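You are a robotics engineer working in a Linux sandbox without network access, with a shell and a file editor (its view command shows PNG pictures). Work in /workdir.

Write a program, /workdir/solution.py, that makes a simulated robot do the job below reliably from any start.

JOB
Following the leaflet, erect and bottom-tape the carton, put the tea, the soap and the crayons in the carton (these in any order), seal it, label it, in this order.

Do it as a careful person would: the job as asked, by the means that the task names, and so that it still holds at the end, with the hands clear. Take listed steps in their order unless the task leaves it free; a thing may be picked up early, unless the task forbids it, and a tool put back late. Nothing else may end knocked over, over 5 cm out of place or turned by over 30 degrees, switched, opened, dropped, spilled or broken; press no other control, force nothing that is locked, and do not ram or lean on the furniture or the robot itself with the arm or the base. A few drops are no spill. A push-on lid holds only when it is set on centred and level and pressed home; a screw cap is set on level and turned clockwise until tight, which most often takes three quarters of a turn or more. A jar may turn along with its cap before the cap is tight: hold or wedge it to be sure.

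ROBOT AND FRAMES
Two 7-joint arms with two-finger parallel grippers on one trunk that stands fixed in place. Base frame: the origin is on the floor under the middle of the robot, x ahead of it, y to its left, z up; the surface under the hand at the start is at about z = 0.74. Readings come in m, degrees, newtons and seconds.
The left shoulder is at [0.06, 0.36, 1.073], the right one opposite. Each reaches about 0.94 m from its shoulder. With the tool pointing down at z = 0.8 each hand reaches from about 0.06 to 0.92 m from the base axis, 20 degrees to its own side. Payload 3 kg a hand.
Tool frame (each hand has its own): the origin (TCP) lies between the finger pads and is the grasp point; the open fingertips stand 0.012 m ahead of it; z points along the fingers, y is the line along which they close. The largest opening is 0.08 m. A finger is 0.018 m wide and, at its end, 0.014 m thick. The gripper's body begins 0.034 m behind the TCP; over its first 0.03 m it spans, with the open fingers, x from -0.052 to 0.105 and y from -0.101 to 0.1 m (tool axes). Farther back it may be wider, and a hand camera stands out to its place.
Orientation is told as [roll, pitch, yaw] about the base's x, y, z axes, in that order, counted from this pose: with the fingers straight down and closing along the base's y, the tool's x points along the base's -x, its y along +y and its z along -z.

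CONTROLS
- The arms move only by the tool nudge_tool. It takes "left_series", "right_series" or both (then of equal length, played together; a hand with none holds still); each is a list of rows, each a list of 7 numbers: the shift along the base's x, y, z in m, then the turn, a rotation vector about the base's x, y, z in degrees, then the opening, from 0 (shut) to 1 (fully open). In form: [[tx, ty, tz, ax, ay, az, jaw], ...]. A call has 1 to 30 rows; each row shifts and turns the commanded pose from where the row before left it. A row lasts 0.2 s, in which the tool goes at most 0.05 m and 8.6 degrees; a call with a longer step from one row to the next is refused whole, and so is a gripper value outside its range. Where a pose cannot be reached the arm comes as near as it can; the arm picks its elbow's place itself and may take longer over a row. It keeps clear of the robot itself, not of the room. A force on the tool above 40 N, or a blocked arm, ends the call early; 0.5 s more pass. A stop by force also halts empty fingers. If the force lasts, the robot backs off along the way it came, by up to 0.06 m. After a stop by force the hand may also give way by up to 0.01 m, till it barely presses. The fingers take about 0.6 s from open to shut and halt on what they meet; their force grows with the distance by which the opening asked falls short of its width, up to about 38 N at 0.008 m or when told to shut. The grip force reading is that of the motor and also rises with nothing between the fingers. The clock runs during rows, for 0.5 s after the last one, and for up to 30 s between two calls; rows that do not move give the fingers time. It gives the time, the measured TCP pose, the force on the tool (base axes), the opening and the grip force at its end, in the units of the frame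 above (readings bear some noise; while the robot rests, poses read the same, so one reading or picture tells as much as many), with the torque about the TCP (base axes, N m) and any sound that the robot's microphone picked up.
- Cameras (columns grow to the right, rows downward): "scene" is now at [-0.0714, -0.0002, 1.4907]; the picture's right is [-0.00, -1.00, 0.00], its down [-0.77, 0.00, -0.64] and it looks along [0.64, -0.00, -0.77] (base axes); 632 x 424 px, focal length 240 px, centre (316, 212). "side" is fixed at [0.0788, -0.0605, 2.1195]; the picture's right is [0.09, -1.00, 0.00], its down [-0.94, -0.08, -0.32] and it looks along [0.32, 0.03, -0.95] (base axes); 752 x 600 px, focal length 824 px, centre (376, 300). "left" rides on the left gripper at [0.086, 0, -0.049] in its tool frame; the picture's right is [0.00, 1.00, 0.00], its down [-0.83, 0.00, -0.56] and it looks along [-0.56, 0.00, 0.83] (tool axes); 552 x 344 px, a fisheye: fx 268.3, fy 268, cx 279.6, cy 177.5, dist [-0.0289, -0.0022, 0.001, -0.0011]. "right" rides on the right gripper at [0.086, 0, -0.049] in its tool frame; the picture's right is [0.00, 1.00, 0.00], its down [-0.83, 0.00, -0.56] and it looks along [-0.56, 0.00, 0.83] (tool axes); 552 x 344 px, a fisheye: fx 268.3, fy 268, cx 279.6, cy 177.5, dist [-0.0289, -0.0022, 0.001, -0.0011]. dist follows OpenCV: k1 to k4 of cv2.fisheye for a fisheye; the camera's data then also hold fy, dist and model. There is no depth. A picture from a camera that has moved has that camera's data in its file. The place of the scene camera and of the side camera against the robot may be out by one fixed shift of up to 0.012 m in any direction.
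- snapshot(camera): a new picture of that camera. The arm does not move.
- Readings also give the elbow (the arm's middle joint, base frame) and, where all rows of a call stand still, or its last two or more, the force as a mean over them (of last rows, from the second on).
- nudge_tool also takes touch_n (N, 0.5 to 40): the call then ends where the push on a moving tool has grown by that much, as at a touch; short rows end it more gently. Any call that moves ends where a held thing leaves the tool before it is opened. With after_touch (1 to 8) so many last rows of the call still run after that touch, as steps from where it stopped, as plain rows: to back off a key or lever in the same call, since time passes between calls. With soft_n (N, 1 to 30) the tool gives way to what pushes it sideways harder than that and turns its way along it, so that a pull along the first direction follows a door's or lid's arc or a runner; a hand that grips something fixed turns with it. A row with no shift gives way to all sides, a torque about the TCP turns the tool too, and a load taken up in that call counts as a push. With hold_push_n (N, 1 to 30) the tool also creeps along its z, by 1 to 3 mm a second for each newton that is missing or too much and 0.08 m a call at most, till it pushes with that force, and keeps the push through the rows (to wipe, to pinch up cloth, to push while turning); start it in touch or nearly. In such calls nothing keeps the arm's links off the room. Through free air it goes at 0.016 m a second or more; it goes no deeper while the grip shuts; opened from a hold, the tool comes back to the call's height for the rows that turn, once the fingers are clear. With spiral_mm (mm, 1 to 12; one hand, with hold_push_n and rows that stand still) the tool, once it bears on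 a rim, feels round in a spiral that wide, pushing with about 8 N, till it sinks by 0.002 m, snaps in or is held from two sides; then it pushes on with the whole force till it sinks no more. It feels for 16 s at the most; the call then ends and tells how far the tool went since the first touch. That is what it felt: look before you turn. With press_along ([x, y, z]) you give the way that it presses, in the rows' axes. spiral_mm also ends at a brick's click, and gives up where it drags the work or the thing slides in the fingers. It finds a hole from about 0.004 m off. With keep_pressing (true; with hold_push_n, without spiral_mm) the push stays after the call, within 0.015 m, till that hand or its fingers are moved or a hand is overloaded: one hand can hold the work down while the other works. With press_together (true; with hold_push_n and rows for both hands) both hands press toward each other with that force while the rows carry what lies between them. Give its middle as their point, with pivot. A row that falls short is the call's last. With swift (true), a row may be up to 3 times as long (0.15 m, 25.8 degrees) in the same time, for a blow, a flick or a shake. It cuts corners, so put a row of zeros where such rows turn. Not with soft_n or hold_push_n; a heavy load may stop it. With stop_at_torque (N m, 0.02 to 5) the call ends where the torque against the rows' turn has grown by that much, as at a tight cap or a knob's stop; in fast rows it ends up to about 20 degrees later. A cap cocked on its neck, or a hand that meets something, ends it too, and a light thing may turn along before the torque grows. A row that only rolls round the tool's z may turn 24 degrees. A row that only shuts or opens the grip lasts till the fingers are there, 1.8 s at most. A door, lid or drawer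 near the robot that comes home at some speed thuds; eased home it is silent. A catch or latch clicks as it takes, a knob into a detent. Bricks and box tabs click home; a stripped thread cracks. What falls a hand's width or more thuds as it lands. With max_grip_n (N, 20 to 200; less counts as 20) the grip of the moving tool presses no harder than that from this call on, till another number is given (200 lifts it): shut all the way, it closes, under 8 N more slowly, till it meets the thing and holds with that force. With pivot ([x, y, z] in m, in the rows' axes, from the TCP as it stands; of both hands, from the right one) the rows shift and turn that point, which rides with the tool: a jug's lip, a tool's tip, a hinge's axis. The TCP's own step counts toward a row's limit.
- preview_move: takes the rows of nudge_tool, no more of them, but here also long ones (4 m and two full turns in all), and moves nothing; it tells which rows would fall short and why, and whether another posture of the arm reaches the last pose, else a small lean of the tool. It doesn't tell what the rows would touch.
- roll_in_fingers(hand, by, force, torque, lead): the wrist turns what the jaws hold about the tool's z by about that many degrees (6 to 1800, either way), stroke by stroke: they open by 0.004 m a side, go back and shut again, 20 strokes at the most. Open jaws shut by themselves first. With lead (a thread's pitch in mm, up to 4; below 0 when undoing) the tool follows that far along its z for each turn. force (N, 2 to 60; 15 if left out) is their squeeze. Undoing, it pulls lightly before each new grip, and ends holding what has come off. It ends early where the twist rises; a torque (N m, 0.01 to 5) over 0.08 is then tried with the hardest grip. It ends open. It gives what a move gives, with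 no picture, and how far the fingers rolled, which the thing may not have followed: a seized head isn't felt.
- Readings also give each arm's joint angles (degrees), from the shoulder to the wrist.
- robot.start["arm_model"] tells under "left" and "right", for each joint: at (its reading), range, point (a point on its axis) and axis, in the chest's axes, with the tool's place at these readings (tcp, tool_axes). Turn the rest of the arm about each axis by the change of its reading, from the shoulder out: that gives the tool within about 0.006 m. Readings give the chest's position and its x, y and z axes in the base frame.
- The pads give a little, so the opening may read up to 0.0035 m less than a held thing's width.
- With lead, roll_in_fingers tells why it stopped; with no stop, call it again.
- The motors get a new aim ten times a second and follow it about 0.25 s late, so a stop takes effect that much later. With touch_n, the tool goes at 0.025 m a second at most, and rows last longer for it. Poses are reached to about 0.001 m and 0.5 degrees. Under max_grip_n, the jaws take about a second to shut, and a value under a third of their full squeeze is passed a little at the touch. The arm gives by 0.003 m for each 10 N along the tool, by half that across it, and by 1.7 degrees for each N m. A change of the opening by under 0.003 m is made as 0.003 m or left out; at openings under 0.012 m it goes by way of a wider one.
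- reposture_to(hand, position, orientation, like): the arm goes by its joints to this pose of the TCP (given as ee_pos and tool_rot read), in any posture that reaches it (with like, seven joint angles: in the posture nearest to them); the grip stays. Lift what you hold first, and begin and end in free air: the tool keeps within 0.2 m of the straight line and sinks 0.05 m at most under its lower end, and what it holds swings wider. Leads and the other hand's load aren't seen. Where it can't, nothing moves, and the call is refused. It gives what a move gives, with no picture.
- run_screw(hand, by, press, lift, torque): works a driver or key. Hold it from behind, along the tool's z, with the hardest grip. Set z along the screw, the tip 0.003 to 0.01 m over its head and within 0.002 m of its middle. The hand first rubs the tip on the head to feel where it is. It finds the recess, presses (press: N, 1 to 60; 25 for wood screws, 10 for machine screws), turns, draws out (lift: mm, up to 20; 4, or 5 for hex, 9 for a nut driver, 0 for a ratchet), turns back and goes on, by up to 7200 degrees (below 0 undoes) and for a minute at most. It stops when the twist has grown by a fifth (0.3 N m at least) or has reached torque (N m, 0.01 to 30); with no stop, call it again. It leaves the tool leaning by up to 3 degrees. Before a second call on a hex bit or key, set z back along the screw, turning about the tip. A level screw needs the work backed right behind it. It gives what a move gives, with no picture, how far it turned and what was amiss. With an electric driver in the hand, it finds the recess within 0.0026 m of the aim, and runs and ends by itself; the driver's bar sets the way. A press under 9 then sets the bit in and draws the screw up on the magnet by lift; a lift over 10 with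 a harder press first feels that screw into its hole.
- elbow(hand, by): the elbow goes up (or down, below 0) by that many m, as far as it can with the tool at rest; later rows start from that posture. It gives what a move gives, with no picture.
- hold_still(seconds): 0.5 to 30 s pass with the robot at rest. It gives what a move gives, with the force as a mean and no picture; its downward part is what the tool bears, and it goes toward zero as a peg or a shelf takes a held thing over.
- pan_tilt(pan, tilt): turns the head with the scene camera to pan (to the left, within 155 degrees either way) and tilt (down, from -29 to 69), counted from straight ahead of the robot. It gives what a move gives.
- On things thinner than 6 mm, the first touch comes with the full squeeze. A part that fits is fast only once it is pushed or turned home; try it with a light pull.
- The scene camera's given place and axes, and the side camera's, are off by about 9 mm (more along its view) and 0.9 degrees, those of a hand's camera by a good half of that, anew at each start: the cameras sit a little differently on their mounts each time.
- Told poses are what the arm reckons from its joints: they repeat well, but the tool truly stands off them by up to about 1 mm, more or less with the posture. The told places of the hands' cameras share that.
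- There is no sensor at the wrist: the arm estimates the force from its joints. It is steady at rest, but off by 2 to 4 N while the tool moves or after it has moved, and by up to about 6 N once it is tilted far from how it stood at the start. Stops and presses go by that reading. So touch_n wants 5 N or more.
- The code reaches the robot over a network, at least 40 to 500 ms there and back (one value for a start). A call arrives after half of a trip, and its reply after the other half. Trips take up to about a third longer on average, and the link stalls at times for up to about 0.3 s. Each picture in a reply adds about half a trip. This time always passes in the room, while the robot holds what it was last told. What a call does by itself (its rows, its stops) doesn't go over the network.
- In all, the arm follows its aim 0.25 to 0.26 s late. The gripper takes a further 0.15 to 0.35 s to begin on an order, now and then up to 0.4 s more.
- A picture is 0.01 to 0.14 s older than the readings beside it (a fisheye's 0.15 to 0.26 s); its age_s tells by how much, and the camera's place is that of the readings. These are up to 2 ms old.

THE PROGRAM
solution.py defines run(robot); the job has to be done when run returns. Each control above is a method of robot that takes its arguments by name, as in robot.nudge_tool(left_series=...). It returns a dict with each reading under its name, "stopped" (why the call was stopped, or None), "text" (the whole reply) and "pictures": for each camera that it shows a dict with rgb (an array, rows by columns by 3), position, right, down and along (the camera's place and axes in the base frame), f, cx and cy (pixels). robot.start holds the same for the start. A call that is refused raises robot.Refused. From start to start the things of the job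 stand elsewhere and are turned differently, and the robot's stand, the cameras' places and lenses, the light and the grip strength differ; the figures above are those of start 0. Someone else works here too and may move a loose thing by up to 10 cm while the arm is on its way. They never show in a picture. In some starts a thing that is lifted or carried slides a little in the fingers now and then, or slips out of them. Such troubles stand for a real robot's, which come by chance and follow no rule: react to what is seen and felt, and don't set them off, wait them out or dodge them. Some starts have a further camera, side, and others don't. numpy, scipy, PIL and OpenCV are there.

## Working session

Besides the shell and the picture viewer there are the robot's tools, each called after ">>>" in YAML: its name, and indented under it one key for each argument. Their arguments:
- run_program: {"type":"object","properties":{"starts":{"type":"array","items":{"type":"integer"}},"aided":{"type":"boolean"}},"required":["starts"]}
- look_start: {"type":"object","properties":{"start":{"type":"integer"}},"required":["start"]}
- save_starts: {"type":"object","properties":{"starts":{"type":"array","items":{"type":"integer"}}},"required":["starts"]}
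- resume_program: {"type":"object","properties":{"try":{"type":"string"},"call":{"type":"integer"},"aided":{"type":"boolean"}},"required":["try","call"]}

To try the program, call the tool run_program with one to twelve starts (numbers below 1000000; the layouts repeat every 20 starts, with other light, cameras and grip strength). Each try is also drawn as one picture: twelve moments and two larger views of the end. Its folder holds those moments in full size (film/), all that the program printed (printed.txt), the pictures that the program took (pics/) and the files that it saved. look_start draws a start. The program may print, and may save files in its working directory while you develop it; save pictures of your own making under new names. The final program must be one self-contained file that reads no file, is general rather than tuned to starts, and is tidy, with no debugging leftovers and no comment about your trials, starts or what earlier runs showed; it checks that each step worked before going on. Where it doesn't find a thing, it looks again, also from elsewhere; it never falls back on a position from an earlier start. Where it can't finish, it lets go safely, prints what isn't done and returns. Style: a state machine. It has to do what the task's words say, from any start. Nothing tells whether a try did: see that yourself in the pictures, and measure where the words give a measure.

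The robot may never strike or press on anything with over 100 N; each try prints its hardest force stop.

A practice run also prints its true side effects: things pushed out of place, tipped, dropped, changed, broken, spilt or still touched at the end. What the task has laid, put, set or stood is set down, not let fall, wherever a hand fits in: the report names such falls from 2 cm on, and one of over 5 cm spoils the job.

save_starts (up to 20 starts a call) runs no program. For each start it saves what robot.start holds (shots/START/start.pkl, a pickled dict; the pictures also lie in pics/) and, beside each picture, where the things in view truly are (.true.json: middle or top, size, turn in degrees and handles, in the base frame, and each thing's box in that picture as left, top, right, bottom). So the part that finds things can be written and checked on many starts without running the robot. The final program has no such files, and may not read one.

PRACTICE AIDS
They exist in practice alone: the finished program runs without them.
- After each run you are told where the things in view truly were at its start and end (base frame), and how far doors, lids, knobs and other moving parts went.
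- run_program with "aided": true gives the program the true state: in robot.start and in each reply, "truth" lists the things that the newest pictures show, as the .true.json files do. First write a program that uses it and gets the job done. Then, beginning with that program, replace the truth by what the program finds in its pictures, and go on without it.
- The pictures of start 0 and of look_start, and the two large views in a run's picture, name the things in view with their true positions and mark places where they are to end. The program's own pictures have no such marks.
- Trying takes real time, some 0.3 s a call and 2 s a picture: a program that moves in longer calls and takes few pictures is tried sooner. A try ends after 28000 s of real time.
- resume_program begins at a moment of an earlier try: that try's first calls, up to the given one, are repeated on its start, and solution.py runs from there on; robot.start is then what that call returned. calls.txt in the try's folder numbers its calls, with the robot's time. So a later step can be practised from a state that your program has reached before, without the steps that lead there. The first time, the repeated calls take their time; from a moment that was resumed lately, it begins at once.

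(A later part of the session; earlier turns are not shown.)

```bash
cd /workdir && cat src/a_pic.py src/a_shapes.py
```

```text
# ---------------------------------------------------------------------------- pictures

class Camera:
    """A hand's fisheye camera. mount: how far it sits off its told place (a shift and a turn in its own axes)."""

    def __init__(self, told, mount=np.zeros(6)):
        axes = np.array([told['right'], told['down'], told['along']], float).T
        self.eye, self.axes = told['position'] + axes @ mount[:3], axes @ turn(mount[3:])
        self.focal, self.centre = vec(told['f'], told['fy']), vec(told['cx'], told['cy'])
        self.stretch = np.r_[np.flip(told['dist']), 1]

    def project(self, points):
        local = (points - self.eye) @ self.axes
        angle = np.minimum(np.arctan2(np.hypot(local[..., 0], local[..., 1]), local[..., 2]), 1.5)[..., None]
        return self.centre + self.focal * unit(local[..., :2]) * angle * np.polyval(self.stretch, angle ** 2)

    def rays(self, pixels):
        flat = (pixels - self.centre) / self.focal
        angles = np.linspace(0, 1.5, 300)
        angle = np.interp(np.linalg.norm(flat, axis=-1, keepdims=True), angles * np.polyval(self.stretch, angles ** 2), angles)
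        return np.concatenate([unit(flat) * np.sin(angle), np.cos(angle)], -1) @ self.axes.T


def sample(image, pixels):
    """An image's values at any array of pixel places; 0 outside it."""
    flat = pixels.reshape(-1, 2).astype(np.float32)
    rows = np.resize(flat, (len(flat) // 1024 + 1, 1024, 2))
    values = cv2.remap(image, rows, None, cv2.INTER_LINEAR)
    return values.reshape(-1, *image.shape[2:])[:len(flat)].reshape(pixels.shape[:-1] + image.shape[2:])


def grid(xs, ys, z):
    return np.stack(np.broadcast_arrays(np.asarray(xs)[:, None], np.asarray(ys), z), -1)


def landmarks(told):
    """SIFT features of a picture, found in its view from above: their pixels and their descriptors."""
    camera, step = Camera(told), 0.0016
    plane = grid(np.arange(0.2, 1.3, step), np.arange(-0.6, 0.85, step), TABLE + 0.03)
    grey = cv2.cvtColor(told['rgb'], cv2.COLOR_RGB2GRAY)
    grey = cv2.convertScaleAbs(grey, alpha=200 / max(np.percentile(grey, 90), 1))
    points, descriptors = cv2.SIFT_create(1200, contrastThreshold=0.02).detectAndCompute(sample(grey, camera.project(plane)), None)
    return camera.project(plane[0, 0] + np.array([(*point.pt[::-1], 0) for point in points]) * step), descriptors


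def fit_mounts(views):
    """The mounts of both cameras with which the rays to the same landmarks meet. views: (hand, picture) pairs."""
    features = [landmarks(told) for _, told in views]
    pairs = []
    for i, j in combinations(range(len(views)), 2):
        matches = cv2.BFMatcher().knnMatch(features[i][1], features[j][1], k=2)
        matches = [(best.queryIdx, best.trainIdx) for best, other in matches if best.distance < 0.8 * other.distance]
        if matches:
            pairs.append([(k, features[k][0][list(indices)]) for k, indices in zip((i, j), zip(*matches))])
    usual = np.tile((0.004, 0.004, 0.005, 0.4, 0.4, 0.4), (2, 1))

    def misses(values):
        mounts = dict(zip(HANDS, values.reshape(2, 6) * usual))
        cameras = [Camera(told, mounts[hand]) for hand, told in views]
        out = []
        for (i, first), (j, second) in pairs:
            a, b, base = cameras[i].rays(first), cameras[j].rays(second), unit(cameras[j].eye - cameras[i].eye)
            out.append(cameras[i].focal[0] * (np.cross(a, b) @ base) / np.sqrt(2 - (a @ base) ** 2 - (b @ base) ** 2))
        return np.concatenate(out)

    values = np.zeros(12)
    for pixels in (12, 4, 1.5):
        sound = abs(misses(values)) < pixels
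        values = least_squares(lambda v: np.r_[misses(v)[sound], 0.15 * v], values, loss='soft_l1', f_scale=pixels / 5).x
    return dict(zip(HANDS, values.reshape(2, 6) * usual))


def log_colours(told):
    """For each pixel: red over green, green over blue, and green, as logarithms."""
    return np.log(cv2.GaussianBlur(told['rgb'].astype(np.float32), (0, 0), 0.8) + 4) @ np.float32([[1, 0, 0], [-1, 1, 1], [0, -1, 0]])


def table_colour(pictures):
    """The commonest colour where the table is."""
    places = grid(np.arange(0.45, 0.8, 0.025), np.arange(-0.25, 0.75, 0.025), TABLE)
    seen = np.vstack([sample(log_colours(told), Camera(told).project(places)).reshape(-1, 3) for told in pictures])
    seen = seen[(seen[:, 2] > 3) & (seen[:, 0] + seen[:, 1] < 0.5)]
    alike = np.linalg.norm((seen[:, None] - seen) * (1, 1, 0.1), axis=2) < 0.03
    return np.median(seen[alike[alike.sum(1).argmax()]], 0)


def ramp(values, none, full):
    return np.clip((values - none) / (full - none), 0, 1)


def closed(mask, size):
    return cv2.morphologyEx(mask, cv2.MORPH_CLOSE, np.ones((size, size)))


class Picture(Camera):
    """A hand camera's picture, its colours counted from the table's."""

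    TINTS = {'card': (0.16, 0.19), 'tape': (0.36, 0.52), 'red': (0.8, -0.04), 'paper': (-0.05, -0.1), 'feeder': (-0.11, -0.21),
             'tea': (-0.3, 0.09), 'soap': (0.02, 0.3), 'crayons': (-0.36, -0.5)}

    def __init__(self, told, mount, table):
        super().__init__(told, mount)
        self.colour = log_colours(told) - table
        rows, columns = np.indices(self.colour.shape[:2])
        across, down = (columns - self.centre[0]) / self.focal[0], (rows - self.centre[1]) / self.focal[1]
        fingers = (down > 0.24 + np.maximum(abs(across) - 0.6, 0)) & (abs(across) > 0.27) | (down > 0.55)
        self.clear = np.float32((np.hypot(across, down) < 0.99) & ~fingers)
        smooth = cv2.GaussianBlur(self.colour * np.float32((1.5, 1.5, 1)), (0, 0), 0.8)
        slope = ((cv2.Sobel(smooth, -1, 1, 0) + 1j * cv2.Sobel(smooth, -1, 0, 1)) ** 2).sum(2) / 64
        slope /= np.sqrt(abs(slope)) + 1e-9                     # its angle is twice that of an edge's normal
        slope = cv2.GaussianBlur(np.dstack([slope.real, slope.imag]), (0, 0), 1.0)
        strongest = cv2.blur(cv2.dilate(np.linalg.norm(slope, axis=2), np.ones((7, 7))), (5, 5))
        self.edges = np.dstack([slope / np.hypot(strongest, 0.012)[..., None], self.clear])

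    def tinted(self, name):
        """How surely, from 0 to 1, each pixel has the hue of a thing."""
        tint = (self.colour[..., 0] + 1j * self.colour[..., 1]) / complex(*self.TINTS[name])
        return np.float32(ramp(tint.real, 0.4, 0.7) * ramp(abs(np.angle(tint, deg=True)), 28, 18)) * self.clear

    def white(self, least=-0.1):
        return self.tinted('paper') * ramp(self.colour[..., 2], least - 0.15, least)

    def bare(self):
        return ramp(np.hypot(self.colour[..., 0], self.colour[..., 1]), 0.06, 0.04) * self.clear

    def at(self, image, points):
        return sample(image, self.project(points))

    def sees(self, points, faces):
        """Which points are hidden by none of some rectangles."""
        corner, sides = faces[:, 0] - self.eye, faces[:, (1, 3)] - faces[:, :1]
        normal, sight = np.cross(sides[:, 0], sides[:, 1]), points - self.eye
        share = (corner * normal).sum(1) / (sight @ normal.T + 1e-15)
        hidden = share < 0.992
        for side in sides[:, 0], sides[:, 1]:
            hidden &= abs((share * (sight @ side.T) - (corner * side).sum(1)) / (side * side).sum(1) - 0.5) < 0.5
        return ~hidden.any(-1)
# ---------------------------------------------------------------------------- fitting shapes to pictures

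def face(middle, along, up):
    """The rectangle that rises by up from a side with this middle."""
    return [middle - along / 2, middle + along / 2, middle + along / 2 + up, middle - along / 2 + up]


def cuboid(size, foot=(0, 0, 0)):
    a, n, up = np.diag(size)
    sides = [face(s * across / 2, along, up) for s in (1, -1) for across, along in ((a, n), (n, a))]
    return np.array(sides + [face(up - a / 2, n, a), face(-a / 2, n, a)]) + foot


def agreement(faces, picture, mask):
    """The area of a shape's silhouette, the mask's sum over it, the length of its edges in view and how much of that shows."""
    shares = np.arange(16)[:, None] / 16
    ring = (faces[:, :, None] * (1 - shares) + np.roll(faces, -1, 1)[:, :, None] * shares).reshape(len(faces), -1, 3)
    pixels = picture.project(ring)
    cover = np.zeros(mask.shape, np.uint8)
    for polygon in np.int32(pixels[:, ::2] * 16):
        cv2.fillPoly(cover, [polygon], 1, shift=4)
    piece = np.roll(pixels[:, ::2], -1, 1) - pixels[:, ::2]
    real, imaginary, clear = np.moveaxis(sample(picture.edges, pixels[:, 1::2]), -1, 0)
    shown = np.maximum(-real * cos(2 * heading_of(piece)) - imaginary * sin(2 * heading_of(piece)), 0) ** 2
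    length = np.linalg.norm(piece, axis=-1)
    breadth = 2 * abs((pixels[:, 1::2, 0] * piece[..., 1]).sum(1)) / length.sum(1)      # the edges of a face seen edge-on count once
    length *= clear * picture.sees(ring[:, 1::2], faces) * np.interp(breadth, (2, 6), (0.5, 1))[:, None]
    area = cv2.countNonZero(cover)
    return area * cv2.mean(picture.clear, cover)[0], area * cv2.mean(mask, cover)[0], length.sum(), (length * shown).sum()


def climb(score, values, steps, halvings):
    """The values near these with the highest score, sought in ever smaller steps."""
    best, moves = score(values), np.diag(steps)[np.nonzero(steps)]
    for _ in range(halvings):
        start = None
        while start is not values:
            start = values
            for move in (*moves, *-moves, None):
                trial = 2 * values - start if move is None else values + move
                if (value := score(trial)) > best:
                    values, best = trial, value
        moves = moves / 2
    return values


Fit = namedtuple('Fit', 'score spot rest shape')


class Shape:
    """How a thing looks, and the spot where it is expected. Its values: x, y, heading and the rest of what can change about it."""

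    rest, steps, headings, tries = (), (0.008, 0.008, 6), range(0, 360, 15), 6
    patch, patch_size = (0, 0, 0), 0.1                  # where on the thing most of its colour is
    least_cover, least_edges = 0.5, 0.3

    def __init__(self, guess=None):
        self.guess = guess

    def faces(self, values):
        return Spot(*values).world(self.own_faces)

    def plausible(self, values, pictures):
        return True

    def candidates(self, pictures, masks, table):
        """Spots with all headings, where the pictures show most of the thing's colour on the table."""
        places = grid(np.arange(0.15, 1.15, 0.01), np.arange(-0.65, 0.9, 0.01), TABLE + self.patch[2])
        shown = sum(p.at(np.maximum(mask - 0.25, 0), places) for p, mask in zip(pictures, masks))
        clear = sum(p.at(p.clear, places) for p in pictures)
        share = cv2.GaussianBlur(shown / (clear + 0.5) * (table.margin(places) > 0), (0, 0), self.patch_size / 0.01)
        for _ in range(2):
            peak = places[np.unravel_index(share.argmax(), share.shape)]
            share[np.linalg.norm(places - peak, axis=-1) < 2 * self.patch_size] = 0
            yield from (Spot(*peak[:2], heading).moved(-self.patch[0], -self.patch[1]) for heading in self.headings)

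    def fit(self, pictures, table=None):
        """The fit that explains the pictures best, near the guess or anywhere on a table; None if it is poor."""
        masks = [np.float32(self.mask(p)) * p.clear for p in pictures]

        def totals(values):
            faces = self.faces(values)
            return np.sum([agreement(faces, *view) for view in zip(pictures, masks)], 0)

        def rough(values):
            return totals(values) @ (0, 1, 0, 0.5)

        def fine(values):
            return totals(values) @ (0, 1, -3, 12)

        starts = [vec(*self.guess, *self.rest)] if self.guess else []
        if table:
            starts += sorted((vec(*spot, *self.rest) for spot in self.candidates(pictures, masks, table)), key=rough)[-self.tries:]
        fits = [self.polish(fine, climb(rough, start, 2 * vec(*self.steps), 3)) for start in starts]
        best = max(fits, key=lambda values: (self.plausible(values, pictures), fine(values)))
        hops = [np.r_[best[:2] + size * level(best[2] + by)[:2], best[2:]] for size in (0.007, 0.014) for by in range(0, 360, 90)]
        best = self.polish(fine, max([best] + [climb(fine, hop, vec(*self.steps) / 4, 2) for hop in hops], key=fine))
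        area, covered, length, shown = totals(best)
        self.dbg = round(float(covered / (area + 1)), 2), round(float(shown / (length + 1)), 2), round(fine(best))
        if area > 200 and covered > self.least_cover * area and shown > self.least_edges * length and self.plausible(best, pictures):
            return Fit(fine(best), Spot(*best[:2], wrap(best[2])), best[3:], self)
        return None

    def polish(self, score, values):
        return climb(score, values, vec(*self.steps) / 2, 5)


def best_fit(shapes, pictures, table=None):
    return max(filter(None, (shape.fit(pictures, table) for shape in shapes)), key=lambda fit: fit.score, default=None)


class GoodShape(Shape):
    headings, patch_size, least_cover, least_edges = range(0, 180, 15), 0.035, 0.0, 0.35

    def __init__(self, name, size, guess=None):
        super().__init__(guess)
        self.name, self.size, self.own_faces, self.patch = name, size, cuboid(size), 0.7 * size[2] * UP

    def mask(self, picture):
        return np.maximum(2 * picture.tinted(self.name), 1.2 * closed(picture.white(-0.5), 7)) - 1


class FlatShape(Shape):
    name, steps = 'flat carton', (0.008, 0.008, 3)
    own_faces = np.array([face(vec(a, -0.0008, z), FLAT[1] * Y, vec(length, 0, rise))
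                          for a, z, length, rise in ((-0.1725, 0.007, 0.14, 0.005), (-0.0325, 0.0127, 0.202, 0))])

    def mask(self, picture):
        return 2 * closed(picture.tinted('card'), 7) - 1

    def plausible(self, values, pictures):
        """The dark slots between the flaps are behind the middle."""
        slots = [Spot(*values).world(grid(a + np.arange(-0.012, 0.013, 0.002), np.r_[-0.11:-0.06:8j, 0.06:0.11:8j], 0.011))
                 for a in (-0.031, 0.031)]
        behind, ahead = (sum(np.ptp(p.at(p.colour[..., 2] * p.clear, slot).mean(1)) for p in pictures) for slot in slots)
        return behind > ahead


class GunShape(Shape):
    """The red parts of the lying gun: its handle and the middle of its hub."""

    name, headings, patch, patch_size = 'tape gun', range(0, 360, 5), (0.046, 0.008, 0.056), 0.03
    own_faces = np.vstack([cuboid((0.133, 0.021, 0.023), (-0.086, -0.0175, 0.0175)), [face(patch - 0.024 * X, 0.048 * Y, 0.048 * X)]])

    def mask(self, picture):
        return 2 * picture.tinted('red') - 1


class HeldGunShape(GunShape):
    """The handle, as far as the gun's frame leaves it in view. Its values: a slide along the left tool's x and z, a turn about its y."""

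    steps = (0.004, 0.004, 2)
    own_faces = cuboid((0.119, 0.021, 0.023), (-0.067, 0, -0.012))

    def __init__(self, hand):
        super().__init__(Spot(0, 0, 0))
        self.hand = hand

    def faces(self, values):
        in_hand = self.own_faces @ turn(Y * values[2]) + (values[0], 0, values[1])
        return self.hand.p + in_hand @ self.hand.R.T


class FeederShape(Shape):
    """The feeder with the label that stands out of it, about the label's middle."""

    name, patch, patch_size, least_cover = 'label', (0.035, 0, 0.06), 0.06, 0.1
    own_faces = np.vstack([cuboid(FEEDER - vec(0.011, 0, 0.001), 0.0315 * X),
                           [face(vec(-LABEL[0] / 2, 0, FEEDER[2]), LABEL[1] * Y, LABEL[0] * X)]])

    def mask(self, picture):
        body = picture.tinted('feeder') * ramp(picture.colour[..., 2], -0.1, -0.3)
        return np.maximum(2 * body, 1.2 * closed(picture.white(), 9)) - 1


class LeafletShape(Shape):
    name, steps, headings, patch, least_cover = 'leaflet', (0.02, 0.02, 6), range(-45, 46, 15), (-0.04, 0, 0.11), 0.3
    own_faces = np.array([face(-LEAFLET[0] / 2 * X, LEAFLET[1] * Y, LEAFLET[2] * vec(LEAFLET_SLOPE, 0, 1))])

    def mask(self, picture):
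        paper = picture.white()
        printed = cv2.dilate(np.float32(closed(paper, 15) - paper > 0.7), np.ones((31, 31)))
        return closed(paper, 25) * (1 + printed) - 1


# flaps: how far the near, far, left and right flap of the end that is up are folded in.
Carton = namedtuple('Carton', 'box skew flaps end')
SEALED = (90, 90, 90, 90)


class CartonShape(Shape):
    """The standing carton. The rest of its values are the skew and the four flaps."""

    name, steps, headings, tries = 'carton', (0.008, 0.008, 4, 4, 0, 0, 0, 0), range(-60, 91, 30), 2
    patch, patch_size, least_cover = (0, 0, 0.1), 0.08, 0.35

    def __init__(self, guess):
        super().__init__(guess.box)
        self.end, self.rest = guess.end, (guess.skew, *guess.flaps)

    def faces(self, values):
        x, y, heading, skew, *flaps = values
        long, short = level(heading), level(heading + skew)
        along, out = np.array([short, short, long, long]), level(heading + vec(skew + 90, skew - 90, 90, -90))
        feet = vec(x, y, TABLE + 0.001) + [-0.1 * long, 0.1 * long, 0.07 * short, -0.07 * short] + 0.002 * out
        wall, flap, height, angle = np.array([(0.14, 0.14, 0.205, 0.205), (0.135, 0.135, 0.194, 0.194),
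                                              RIM[self.end] + 0.001 - vec(CARD, CARD, 0, 0), flaps])[..., None]
        sides = np.hstack([face(feet, wall * along, height * UP),
                           face(feet + height * UP, flap * along, FLAP * (UP * cos(angle) - out * sin(angle)))]).swapaxes(0, 1)
        return sides if self.end == 'bottom' else np.vstack([sides, [face(feet[0], WIDTH * short, LENGTH * long)]])

    def mask(self, picture):
        card = np.maximum(picture.tinted('card'), picture.tinted('tape'))
        return np.maximum(2 * card, ramp(picture.colour[..., 2], -1.2, -1.6)) - 1

    def plausible(self, values, pictures):
        """It looks the same from behind, but is never turned that far."""
        return abs(wrap(values[2] - 15)) < 90

    def polish(self, fine, values):
        if min(self.rest[3:]) > 80:
            return super().polish(fine, values)

        def score(trial):
            return fine(trial) - 12 * np.minimum(abs(trial[4:] - self.rest[1:]), 20).sum()

        for _ in range(2):
            values = climb(score, values, vec(*self.steps) / 2, 2)
            for i in 6, 7, 4, 5:
                covered = max(values[6:]) > 25
                angles = range(-90, 70, 4) if i > 5 else [88] if covered else range(-30, 70, 4)
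                values = max((np.r_[values[:i], angle, values[i + 1:]] for angle in angles), key=score)
        return climb(score, values, vec(0.004, 0.004, 2, 2, 0, 0, 4, 4) + vec(0, 0, 0, 0, 4, 4, 0, 0) * (not covered), 4)


class Table:
    """The outline of the table: the rectangle round all that the pictures show bare."""

    def __init__(self, pictures):
        places = grid(np.arange(0.1, 1.3, 0.004), np.arange(-0.7, 1.0, 0.004), TABLE)
        bare, clear = sum(p.at(p.bare(), places) for p in pictures), sum(p.at(p.clear, places) for p in pictures)
        bare = cv2.morphologyEx(np.uint8(bare > 0.4 * clear + 0.5), cv2.MORPH_OPEN, np.ones((6, 6)))
        _, parts, stats, _ = cv2.connectedComponentsWithStats(closed(bare, 25))
        corners = cv2.boxPoints(cv2.minAreaRect(np.float32(places[parts == 1 + stats[1:, cv2.CC_STAT_AREA].argmax(), :2])))
        self.corners = corners if cv2.contourArea(corners, True) > 0 else corners[::-1]

    def margin(self, points):
        """How far points lie within the outline."""
        sides = unit(np.roll(self.corners, -1, 0) - self.corners)
        inward = np.c_[-sides[:, 1], sides[:, 0]]
        return (points[..., :2] @ inward.T - (self.corners * inward).sum(1)).min(-1)
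```

```bash
cd /workdir && cat src/a_base.py
```

```text
"""Erects, bottom-tapes, packs, seals and labels a carton with two arms.

The job is a state machine (class Job). Every state measures what it works on with the hand
cameras, acts, checks the outcome and names the next state. Lengths are in m, angles in degrees.
"""
from collections import Counter, namedtuple
from contextlib import suppress
from copy import copy
from itertools import combinations, permutations, product

import cv2
import numpy as np
from scipy.optimize import least_squares
from scipy.spatial.transform import Rotation

# ---------------------------------------------------------------------------- sizes of things

TABLE = 0.74
LENGTH, WIDTH, CARD, FLAP = 0.204, 0.144, 0.0035, 0.071     # carton, between the middles of its walls
RIM = {'bottom': 0.172, 'top': 0.103}                       # height of the long hinges of the end that is up
FLAT = (0.344, 0.243)                                       # the carton as it lies folded
GOODS = {'tea': (0.075, 0.05, 0.06), 'soap': (0.085, 0.052, 0.034), 'crayons': (0.1, 0.048, 0.028)}
LABEL = (0.113, 0.066)
FEEDER = (0.118, 0.12, 0.075)
LEAFLET, LEAFLET_SLOPE = (0.193, 0.42, 0.265), 0.5
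GUN_GRIP = np.array([-0.026, -0.016, 0.029])                # on the handle, from the lying gun's middle
ROLLER = np.array([0.168, -0.037, 0.0])                     # the gun's roller, from that grip
HANDS = ('left', 'right')
SIDE = {'left': 1, 'right': -1}

# ---------------------------------------------------------------------------- geometry

X, Y, UP = np.eye(3)
SHOULDER = {hand: np.array([0.06, 0.36 * side, 1.073]) for hand, side in SIDE.items()}
DOWN = np.diag([-1.0, 1.0, -1.0])                           # the tool's axes with the fingers straight down


def vec(*parts):
    return np.array(parts, float)


def unit(v):
    return v / np.maximum(np.linalg.norm(v, axis=-1, keepdims=True), 1e-12)


def sin(angle):
    return np.sin(np.radians(angle))


def cos(angle):
    return np.cos(np.radians(angle))


def acos(value):
    return np.degrees(np.arccos(np.clip(value, -1, 1)))


def wrap(angle, period=360):
    return (angle + period / 2) % period - period / 2


def level(angle):
    """The level unit vector with this heading."""
    return np.array([cos(angle), sin(angle), 0 * angle]).T


def heading_of(v):
    return np.degrees(np.arctan2(v[..., 1], v[..., 0]))


def turn(rotation_vector):
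    return Rotation.from_rotvec(rotation_vector, degrees=True).as_matrix()


def turn_between(start, end):
    return Rotation.from_matrix(end @ start.T).as_rotvec(degrees=True)


class Spot:
    """A place on the table with a heading: a points ahead, n to the left. Calling it gives a point."""

    def __init__(self, x, y, heading):
        self.x, self.y, self.heading = x, y, heading
        self.origin, self.a, self.n = vec(x, y, TABLE), level(heading), level(heading + 90)
        self.axes = np.stack([self.a, self.n, UP], 1)

    def __call__(self, ahead=0.0, left=0.0, up=0.0):
        return self.origin + self.axes @ vec(ahead, left, up)

    def __iter__(self):
        return iter((self.x, self.y, self.heading))

    def __repr__(self):
        return f'({self.x:.3f}, {self.y:.3f}) heading {self.heading:.1f}'

    def world(self, points):
        return self.origin + np.asarray(points) @ self.axes.T

    def local(self, points):
        return (points - self.origin) @ self.axes

    def moved(self, ahead=0.0, left=0.0, by=0.0):
        return Spot(*self(ahead, left)[:2], self.heading + by)

    def toward(self, other, share):
        x, y, _ = self.origin + share * (other.origin - self.origin)
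        return Spot(x, y, self.heading + share * wrap(other.heading - self.heading))

    def near(self, other, distance, angle):
        return (np.linalg.norm(self.origin - other.origin) < distance
                and abs(wrap(self.heading - other.heading)) <= angle)


class Pose(namedtuple('Pose', 'p R jaw', defaults=[None])):
    """The TCP, the tool's axes and the opening (None: as it is)."""

    def shifted(self, by):
        return self._replace(p=self.p + by)

    def raised(self, by):
        return self.shifted(by * UP)

    def at_height(self, height):
        return self.raised(TABLE + height - self.p[2])

    def opened(self, jaw):
        return self._replace(jaw=jaw)


def tool_axes(z, x):
    z = unit(z)
    x = unit(x - z * (x @ z))
    return np.stack([x, np.cross(z, x), z], 1)


def leaning(toward, angle, camera_up=False):
    """Fingers tilted from straight down toward a level direction; the camera is behind or above them."""
    side = 1 if camera_up else -1
    return tool_axes(toward * sin(angle) - UP * cos(angle), side * (toward * cos(angle) + UP * sin(angle)))


def touching(point, R, jaw=None, with_part=(0, 0, 0.012)):
    """The pose that brings a part of the hand (by default the fingertips) to a point."""
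    return Pose(point - R @ vec(*with_part), R, jaw)


def looking(eye, target, ahead=None):
    """The pose that puts the hand's camera at eye, aimed at target, the fingers on the side ahead."""
    along = unit(target - eye)
    ahead = unit(along * vec(1, 1, 0)) if ahead is None else ahead
    down = unit(ahead - along * (ahead @ along))
    R = tool_axes(0.827 * along - 0.562 * down, -0.562 * along - 0.827 * down)
    return touching(eye, R, 1.0, (0.086, 0, -0.049))


# ---------------------------------------------------------------------------- moving the arms

def posture(hand, p, R):
    """The seven joint angles with which an arm, its elbow up, takes a pose (or many places p)."""
    upper, lower = 0.3266, 0.3928                   # shoulder to elbow to wrist
    flange = p - 0.207 * R[:, 2] - SHOULDER[hand]
    forearm, under = unit(flange * (1, 1, 0)), -UP
    for _ in range(6):
        across = forearm @ R[:, :2]
        bent = np.where(((forearm - under / 2) @ R[:, :2] * across).sum(-1) < 0, -1, 1)     # the wrist bends a little backward too
        back = -unit(across) * bent[..., None]
        wrist = flange + 0.088 * back @ R[:, :2].T
        out, reach = unit(wrist * (1, 1, 0)), np.clip(np.linalg.norm(wrist, axis=-1), 0.1, 0.719)
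        slope = acos(unit(wrist)[..., 2])
        lean = slope - acos((reach ** 2 + upper ** 2 - lower ** 2) / (2 * reach * upper)) - 14.6
        pitch = slope + acos((reach ** 2 + lower ** 2 - upper ** 2) / (2 * reach * lower)) + 12.1
        forearm, under = (sin(angle)[..., None] * out + cos(angle)[..., None] * UP for angle in (pitch, pitch + 90))
    mirror = -SIDE[hand]
    return np.stack([mirror * heading_of(out), lean, 0 * lean, pitch - lean,
                     mirror * np.degrees(np.arctan2(bent * (np.cross(forearm, under) @ R[:, 2]), bent * (under @ R[:, 2]))),
                     bent * acos(forearm @ R[:, 2]), wrap(45 - mirror * heading_of(back)) - 45], -1)


def strain(hand, p, R):
    """0 where an arm takes a pose with ease, about 1 where one of its joints comes to its end."""
    _, _, _, elbow, twist, bend, last = np.moveaxis(posture(hand, p, R), -1, 0)
    return np.max([(90 - elbow) / 45, (elbow - 158) / 14, (abs(twist) - 125) / 35, (-10 - bend) / 20,
                   (abs(last + 45) - 135) / 30, 0 * elbow], 0)


class Trouble(Exception):
    """A step did not go as meant."""


class Arms:
    """Moves the hands through lists of poses and keeps the newest readings."""

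    MIDDLE_YAW = {'left': -40, 'right': 25}     # a hand never turns through the yaw opposite to this
    PARK = {'left': looking(vec(0.4, 0.6, 1.24), vec(0.56, 0.44, TABLE), X),
            'right': looking(vec(0.38, -0.32, 1.24), vec(0.56, -0.22, TABLE), X)}

    def __init__(self, robot):
        self.robot, self.reading, self.heard = robot, robot.start, ''
        self.aim = {h: self.pose(h).opened(min(1.0, self.width(h) / 0.08)) for h in HANDS}

    def pose(self, hand):
        R = Rotation.from_euler('xyz', self.reading[hand + '_tool_rot'], degrees=True).as_matrix() @ DOWN
        return Pose(vec(*self.reading[hand + '_ee_pos']), R)

    def width(self, hand):
        return self.reading[hand + '_width']

    def force(self, hand):
        return vec(*self.reading[hand + '_wrist_force'])

    def holds(self, hand):
        return self.aim[hand].jaw == 0 and self.width(hand) > 0.012

    def call(self, control, **arguments):
        self.reading = getattr(self.robot, control)(**arguments)
        self.heard += ' '.join(line for line in self.reading['text'].splitlines() if line.startswith('heard'))
        if self.reading['stopped']:
            self.aim = {h: self.pose(h).opened(self.aim[h].jaw) for h in HANDS}
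            raise Trouble(self.reading['stopped'])

    def wait(self, seconds):
        self.call('hold_still', seconds=seconds)

    def tilt_and_yaw(self, hand, R):
        axis = np.cross(-UP, R[:, 2])
        tilt = unit(axis) * np.degrees(np.arctan2(np.linalg.norm(axis), -R[2, 2]))
        yaw = heading_of(-turn(-tilt) @ R[:, 0])
        return vec(tilt[0], tilt[1], self.MIDDLE_YAW[hand] + wrap(yaw - self.MIDDLE_YAW[hand]))

    def between(self, hand, start, end, count):
        """count poses that lead from start to end, the tilt and the yaw changing evenly."""
        a, b = self.tilt_and_yaw(hand, start.R), self.tilt_and_yaw(hand, end.R)
        jaw = start.jaw if end.jaw is None else end.jaw
        poses = []
        for share in np.arange(1, count + 1) / count:
            v = a + share * (b - a)
            poses.append(Pose(start.p + share * (end.p - start.p), turn(v * (1, 1, 0)) @ turn(v * UP) @ DOWN, jaw))
        return poses

    def go(self, left=(), right=(), step=0.04, exact=True):
        """Both hands pass their poses in time with each other, at most step a row."""
        ways = {h: list(way) for h, way in zip(HANDS, (left, right)) if len(way)}
        paths = {h: [self.aim[h]] for h in ways}
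        for i in range(max(map(len, ways.values()))):
            ends = {h: way[min(i, len(way) - 1)] for h, way in ways.items()}
            count = 1
            for h, end in ends.items():
                start = paths[h][-1]
                change = self.tilt_and_yaw(h, end.R) - self.tilt_and_yaw(h, start.R)
                count = max(count, np.linalg.norm(end.p - start.p) / step, (np.hypot(*change[:2]) + abs(change[2])) / 8)
            for h, end in ends.items():
                paths[h] += self.between(h, paths[h][-1], end, int(np.ceil(count)))
        self.follow({h: path[1:] for h, path in paths.items()}, exact)

    def follow(self, paths, exact):
        while any(paths.values()):
            series = {}
            for h in paths:
                part, paths[h] = [self.aim[h]] + paths[h][:30], paths[h][30:]
                series[h + '_series'] = [[*map(float, b.p - a.p), *map(float, turn_between(a.R, b.R)), float(b.jaw)]
                                         for a, b in zip(part, part[1:])]
                self.aim[h] = part[-1]
            self.call('nudge_tool', **series)
            short = [h for h in paths if any(key.startswith(h + ' hand out of reach') for key in self.reading)]
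            for h in short:
                meant, self.aim[h] = self.aim[h], self.pose(h).opened(self.aim[h].jaw)
                miss = np.linalg.norm(meant.p - self.aim[h].p) + np.linalg.norm(turn_between(meant.R, self.aim[h].R)) / 500
                if miss > (0.012 if exact else 0.1):
                    raise Trouble(f'the {h} hand cannot reach its pose')
            if short and any(paths.values()):
                return self.go(**paths, exact=exact)

    def move(self, hand, *poses, **options):
        self.go(**{hand: poses}, **options)

    def grip(self, hand, jaw):
        self.move(hand, self.aim[hand].opened(jaw))
        return self.width(hand)

    def press(self, hand, pose, force):
        """Brings a hand down on something at about this pose, till it bears on it with that force."""
        self.move(hand, pose.raised(0.006), step=0.015)
        self.move(hand, pose.raised(-0.001), step=0.003)
        for _ in range(6):
            missing = force - self.force(hand)[2]
            if missing < 3:
                return
            self.move(hand, self.aim[hand].raised(-min(missing / 3500, 0.004)), step=0.002)
        raise Trouble(f'there is nothing under the {hand} hand')

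    def travel(self, exact=True, **goals):
        """Hands rise clear of everything on the table, swing over their goals and come down to them."""
        low = {h: [self.aloft(self.aim[h])] for h in goals if self.aim[h].p[2] < TABLE + 0.31}
        if low:
            self.go(**low, exact=False)
        for h in [h for h in goals if not self.swing(h, self.aloft(goals[h]))]:
            self.cross(h, self.aloft(goals[h]))
        self.go(**{h: [goal] for h, goal in goals.items()}, exact=exact)

    @staticmethod
    def aloft(pose):
        return pose.at_height(max(0.33, pose.p[2] - TABLE))

    def swing(self, hand, pose):
        """Goes to a pose by the joints and so sheds the crooked posture that builds up over rows. Tells whether it could."""
        joints = posture(hand, pose.p, pose.R)
        if np.linalg.norm(pose.p - self.aim[hand].p) < 0.03 and abs(joints - self.reading[hand + '_joint angles']).max() < 15:
            return True
        try:
            self.call('reposture_to', hand=hand, position=pose.p.tolist(), like=joints.tolist(),
                      orientation=Rotation.from_matrix(pose.R @ DOWN).as_euler('xyz', degrees=True).tolist())
        except self.robot.Refused:
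            return False
        self.aim[hand] = pose.opened(self.aim[hand].jaw)
        return True

    def cross(self, hand, pose):
        """Goes through free air: by the joints if that can be done, else by rows."""
        if not self.swing(hand, pose):
            self.move(hand, pose, exact=False)
            self.straighten(hand)

    def straighten(self, hand):
        self.call('elbow', hand=hand, by=0.3)
        self.swing(hand, self.aim[hand])

    def park(self, *hands):
        """Takes hands out of the way, to where they overlook the table."""
        away = [h for h in hands or HANDS if np.linalg.norm(self.aim[h].p - self.PARK[h].p) > 0.005]
        if away:
            self.travel(**{h: self.PARK[h] for h in away})
```

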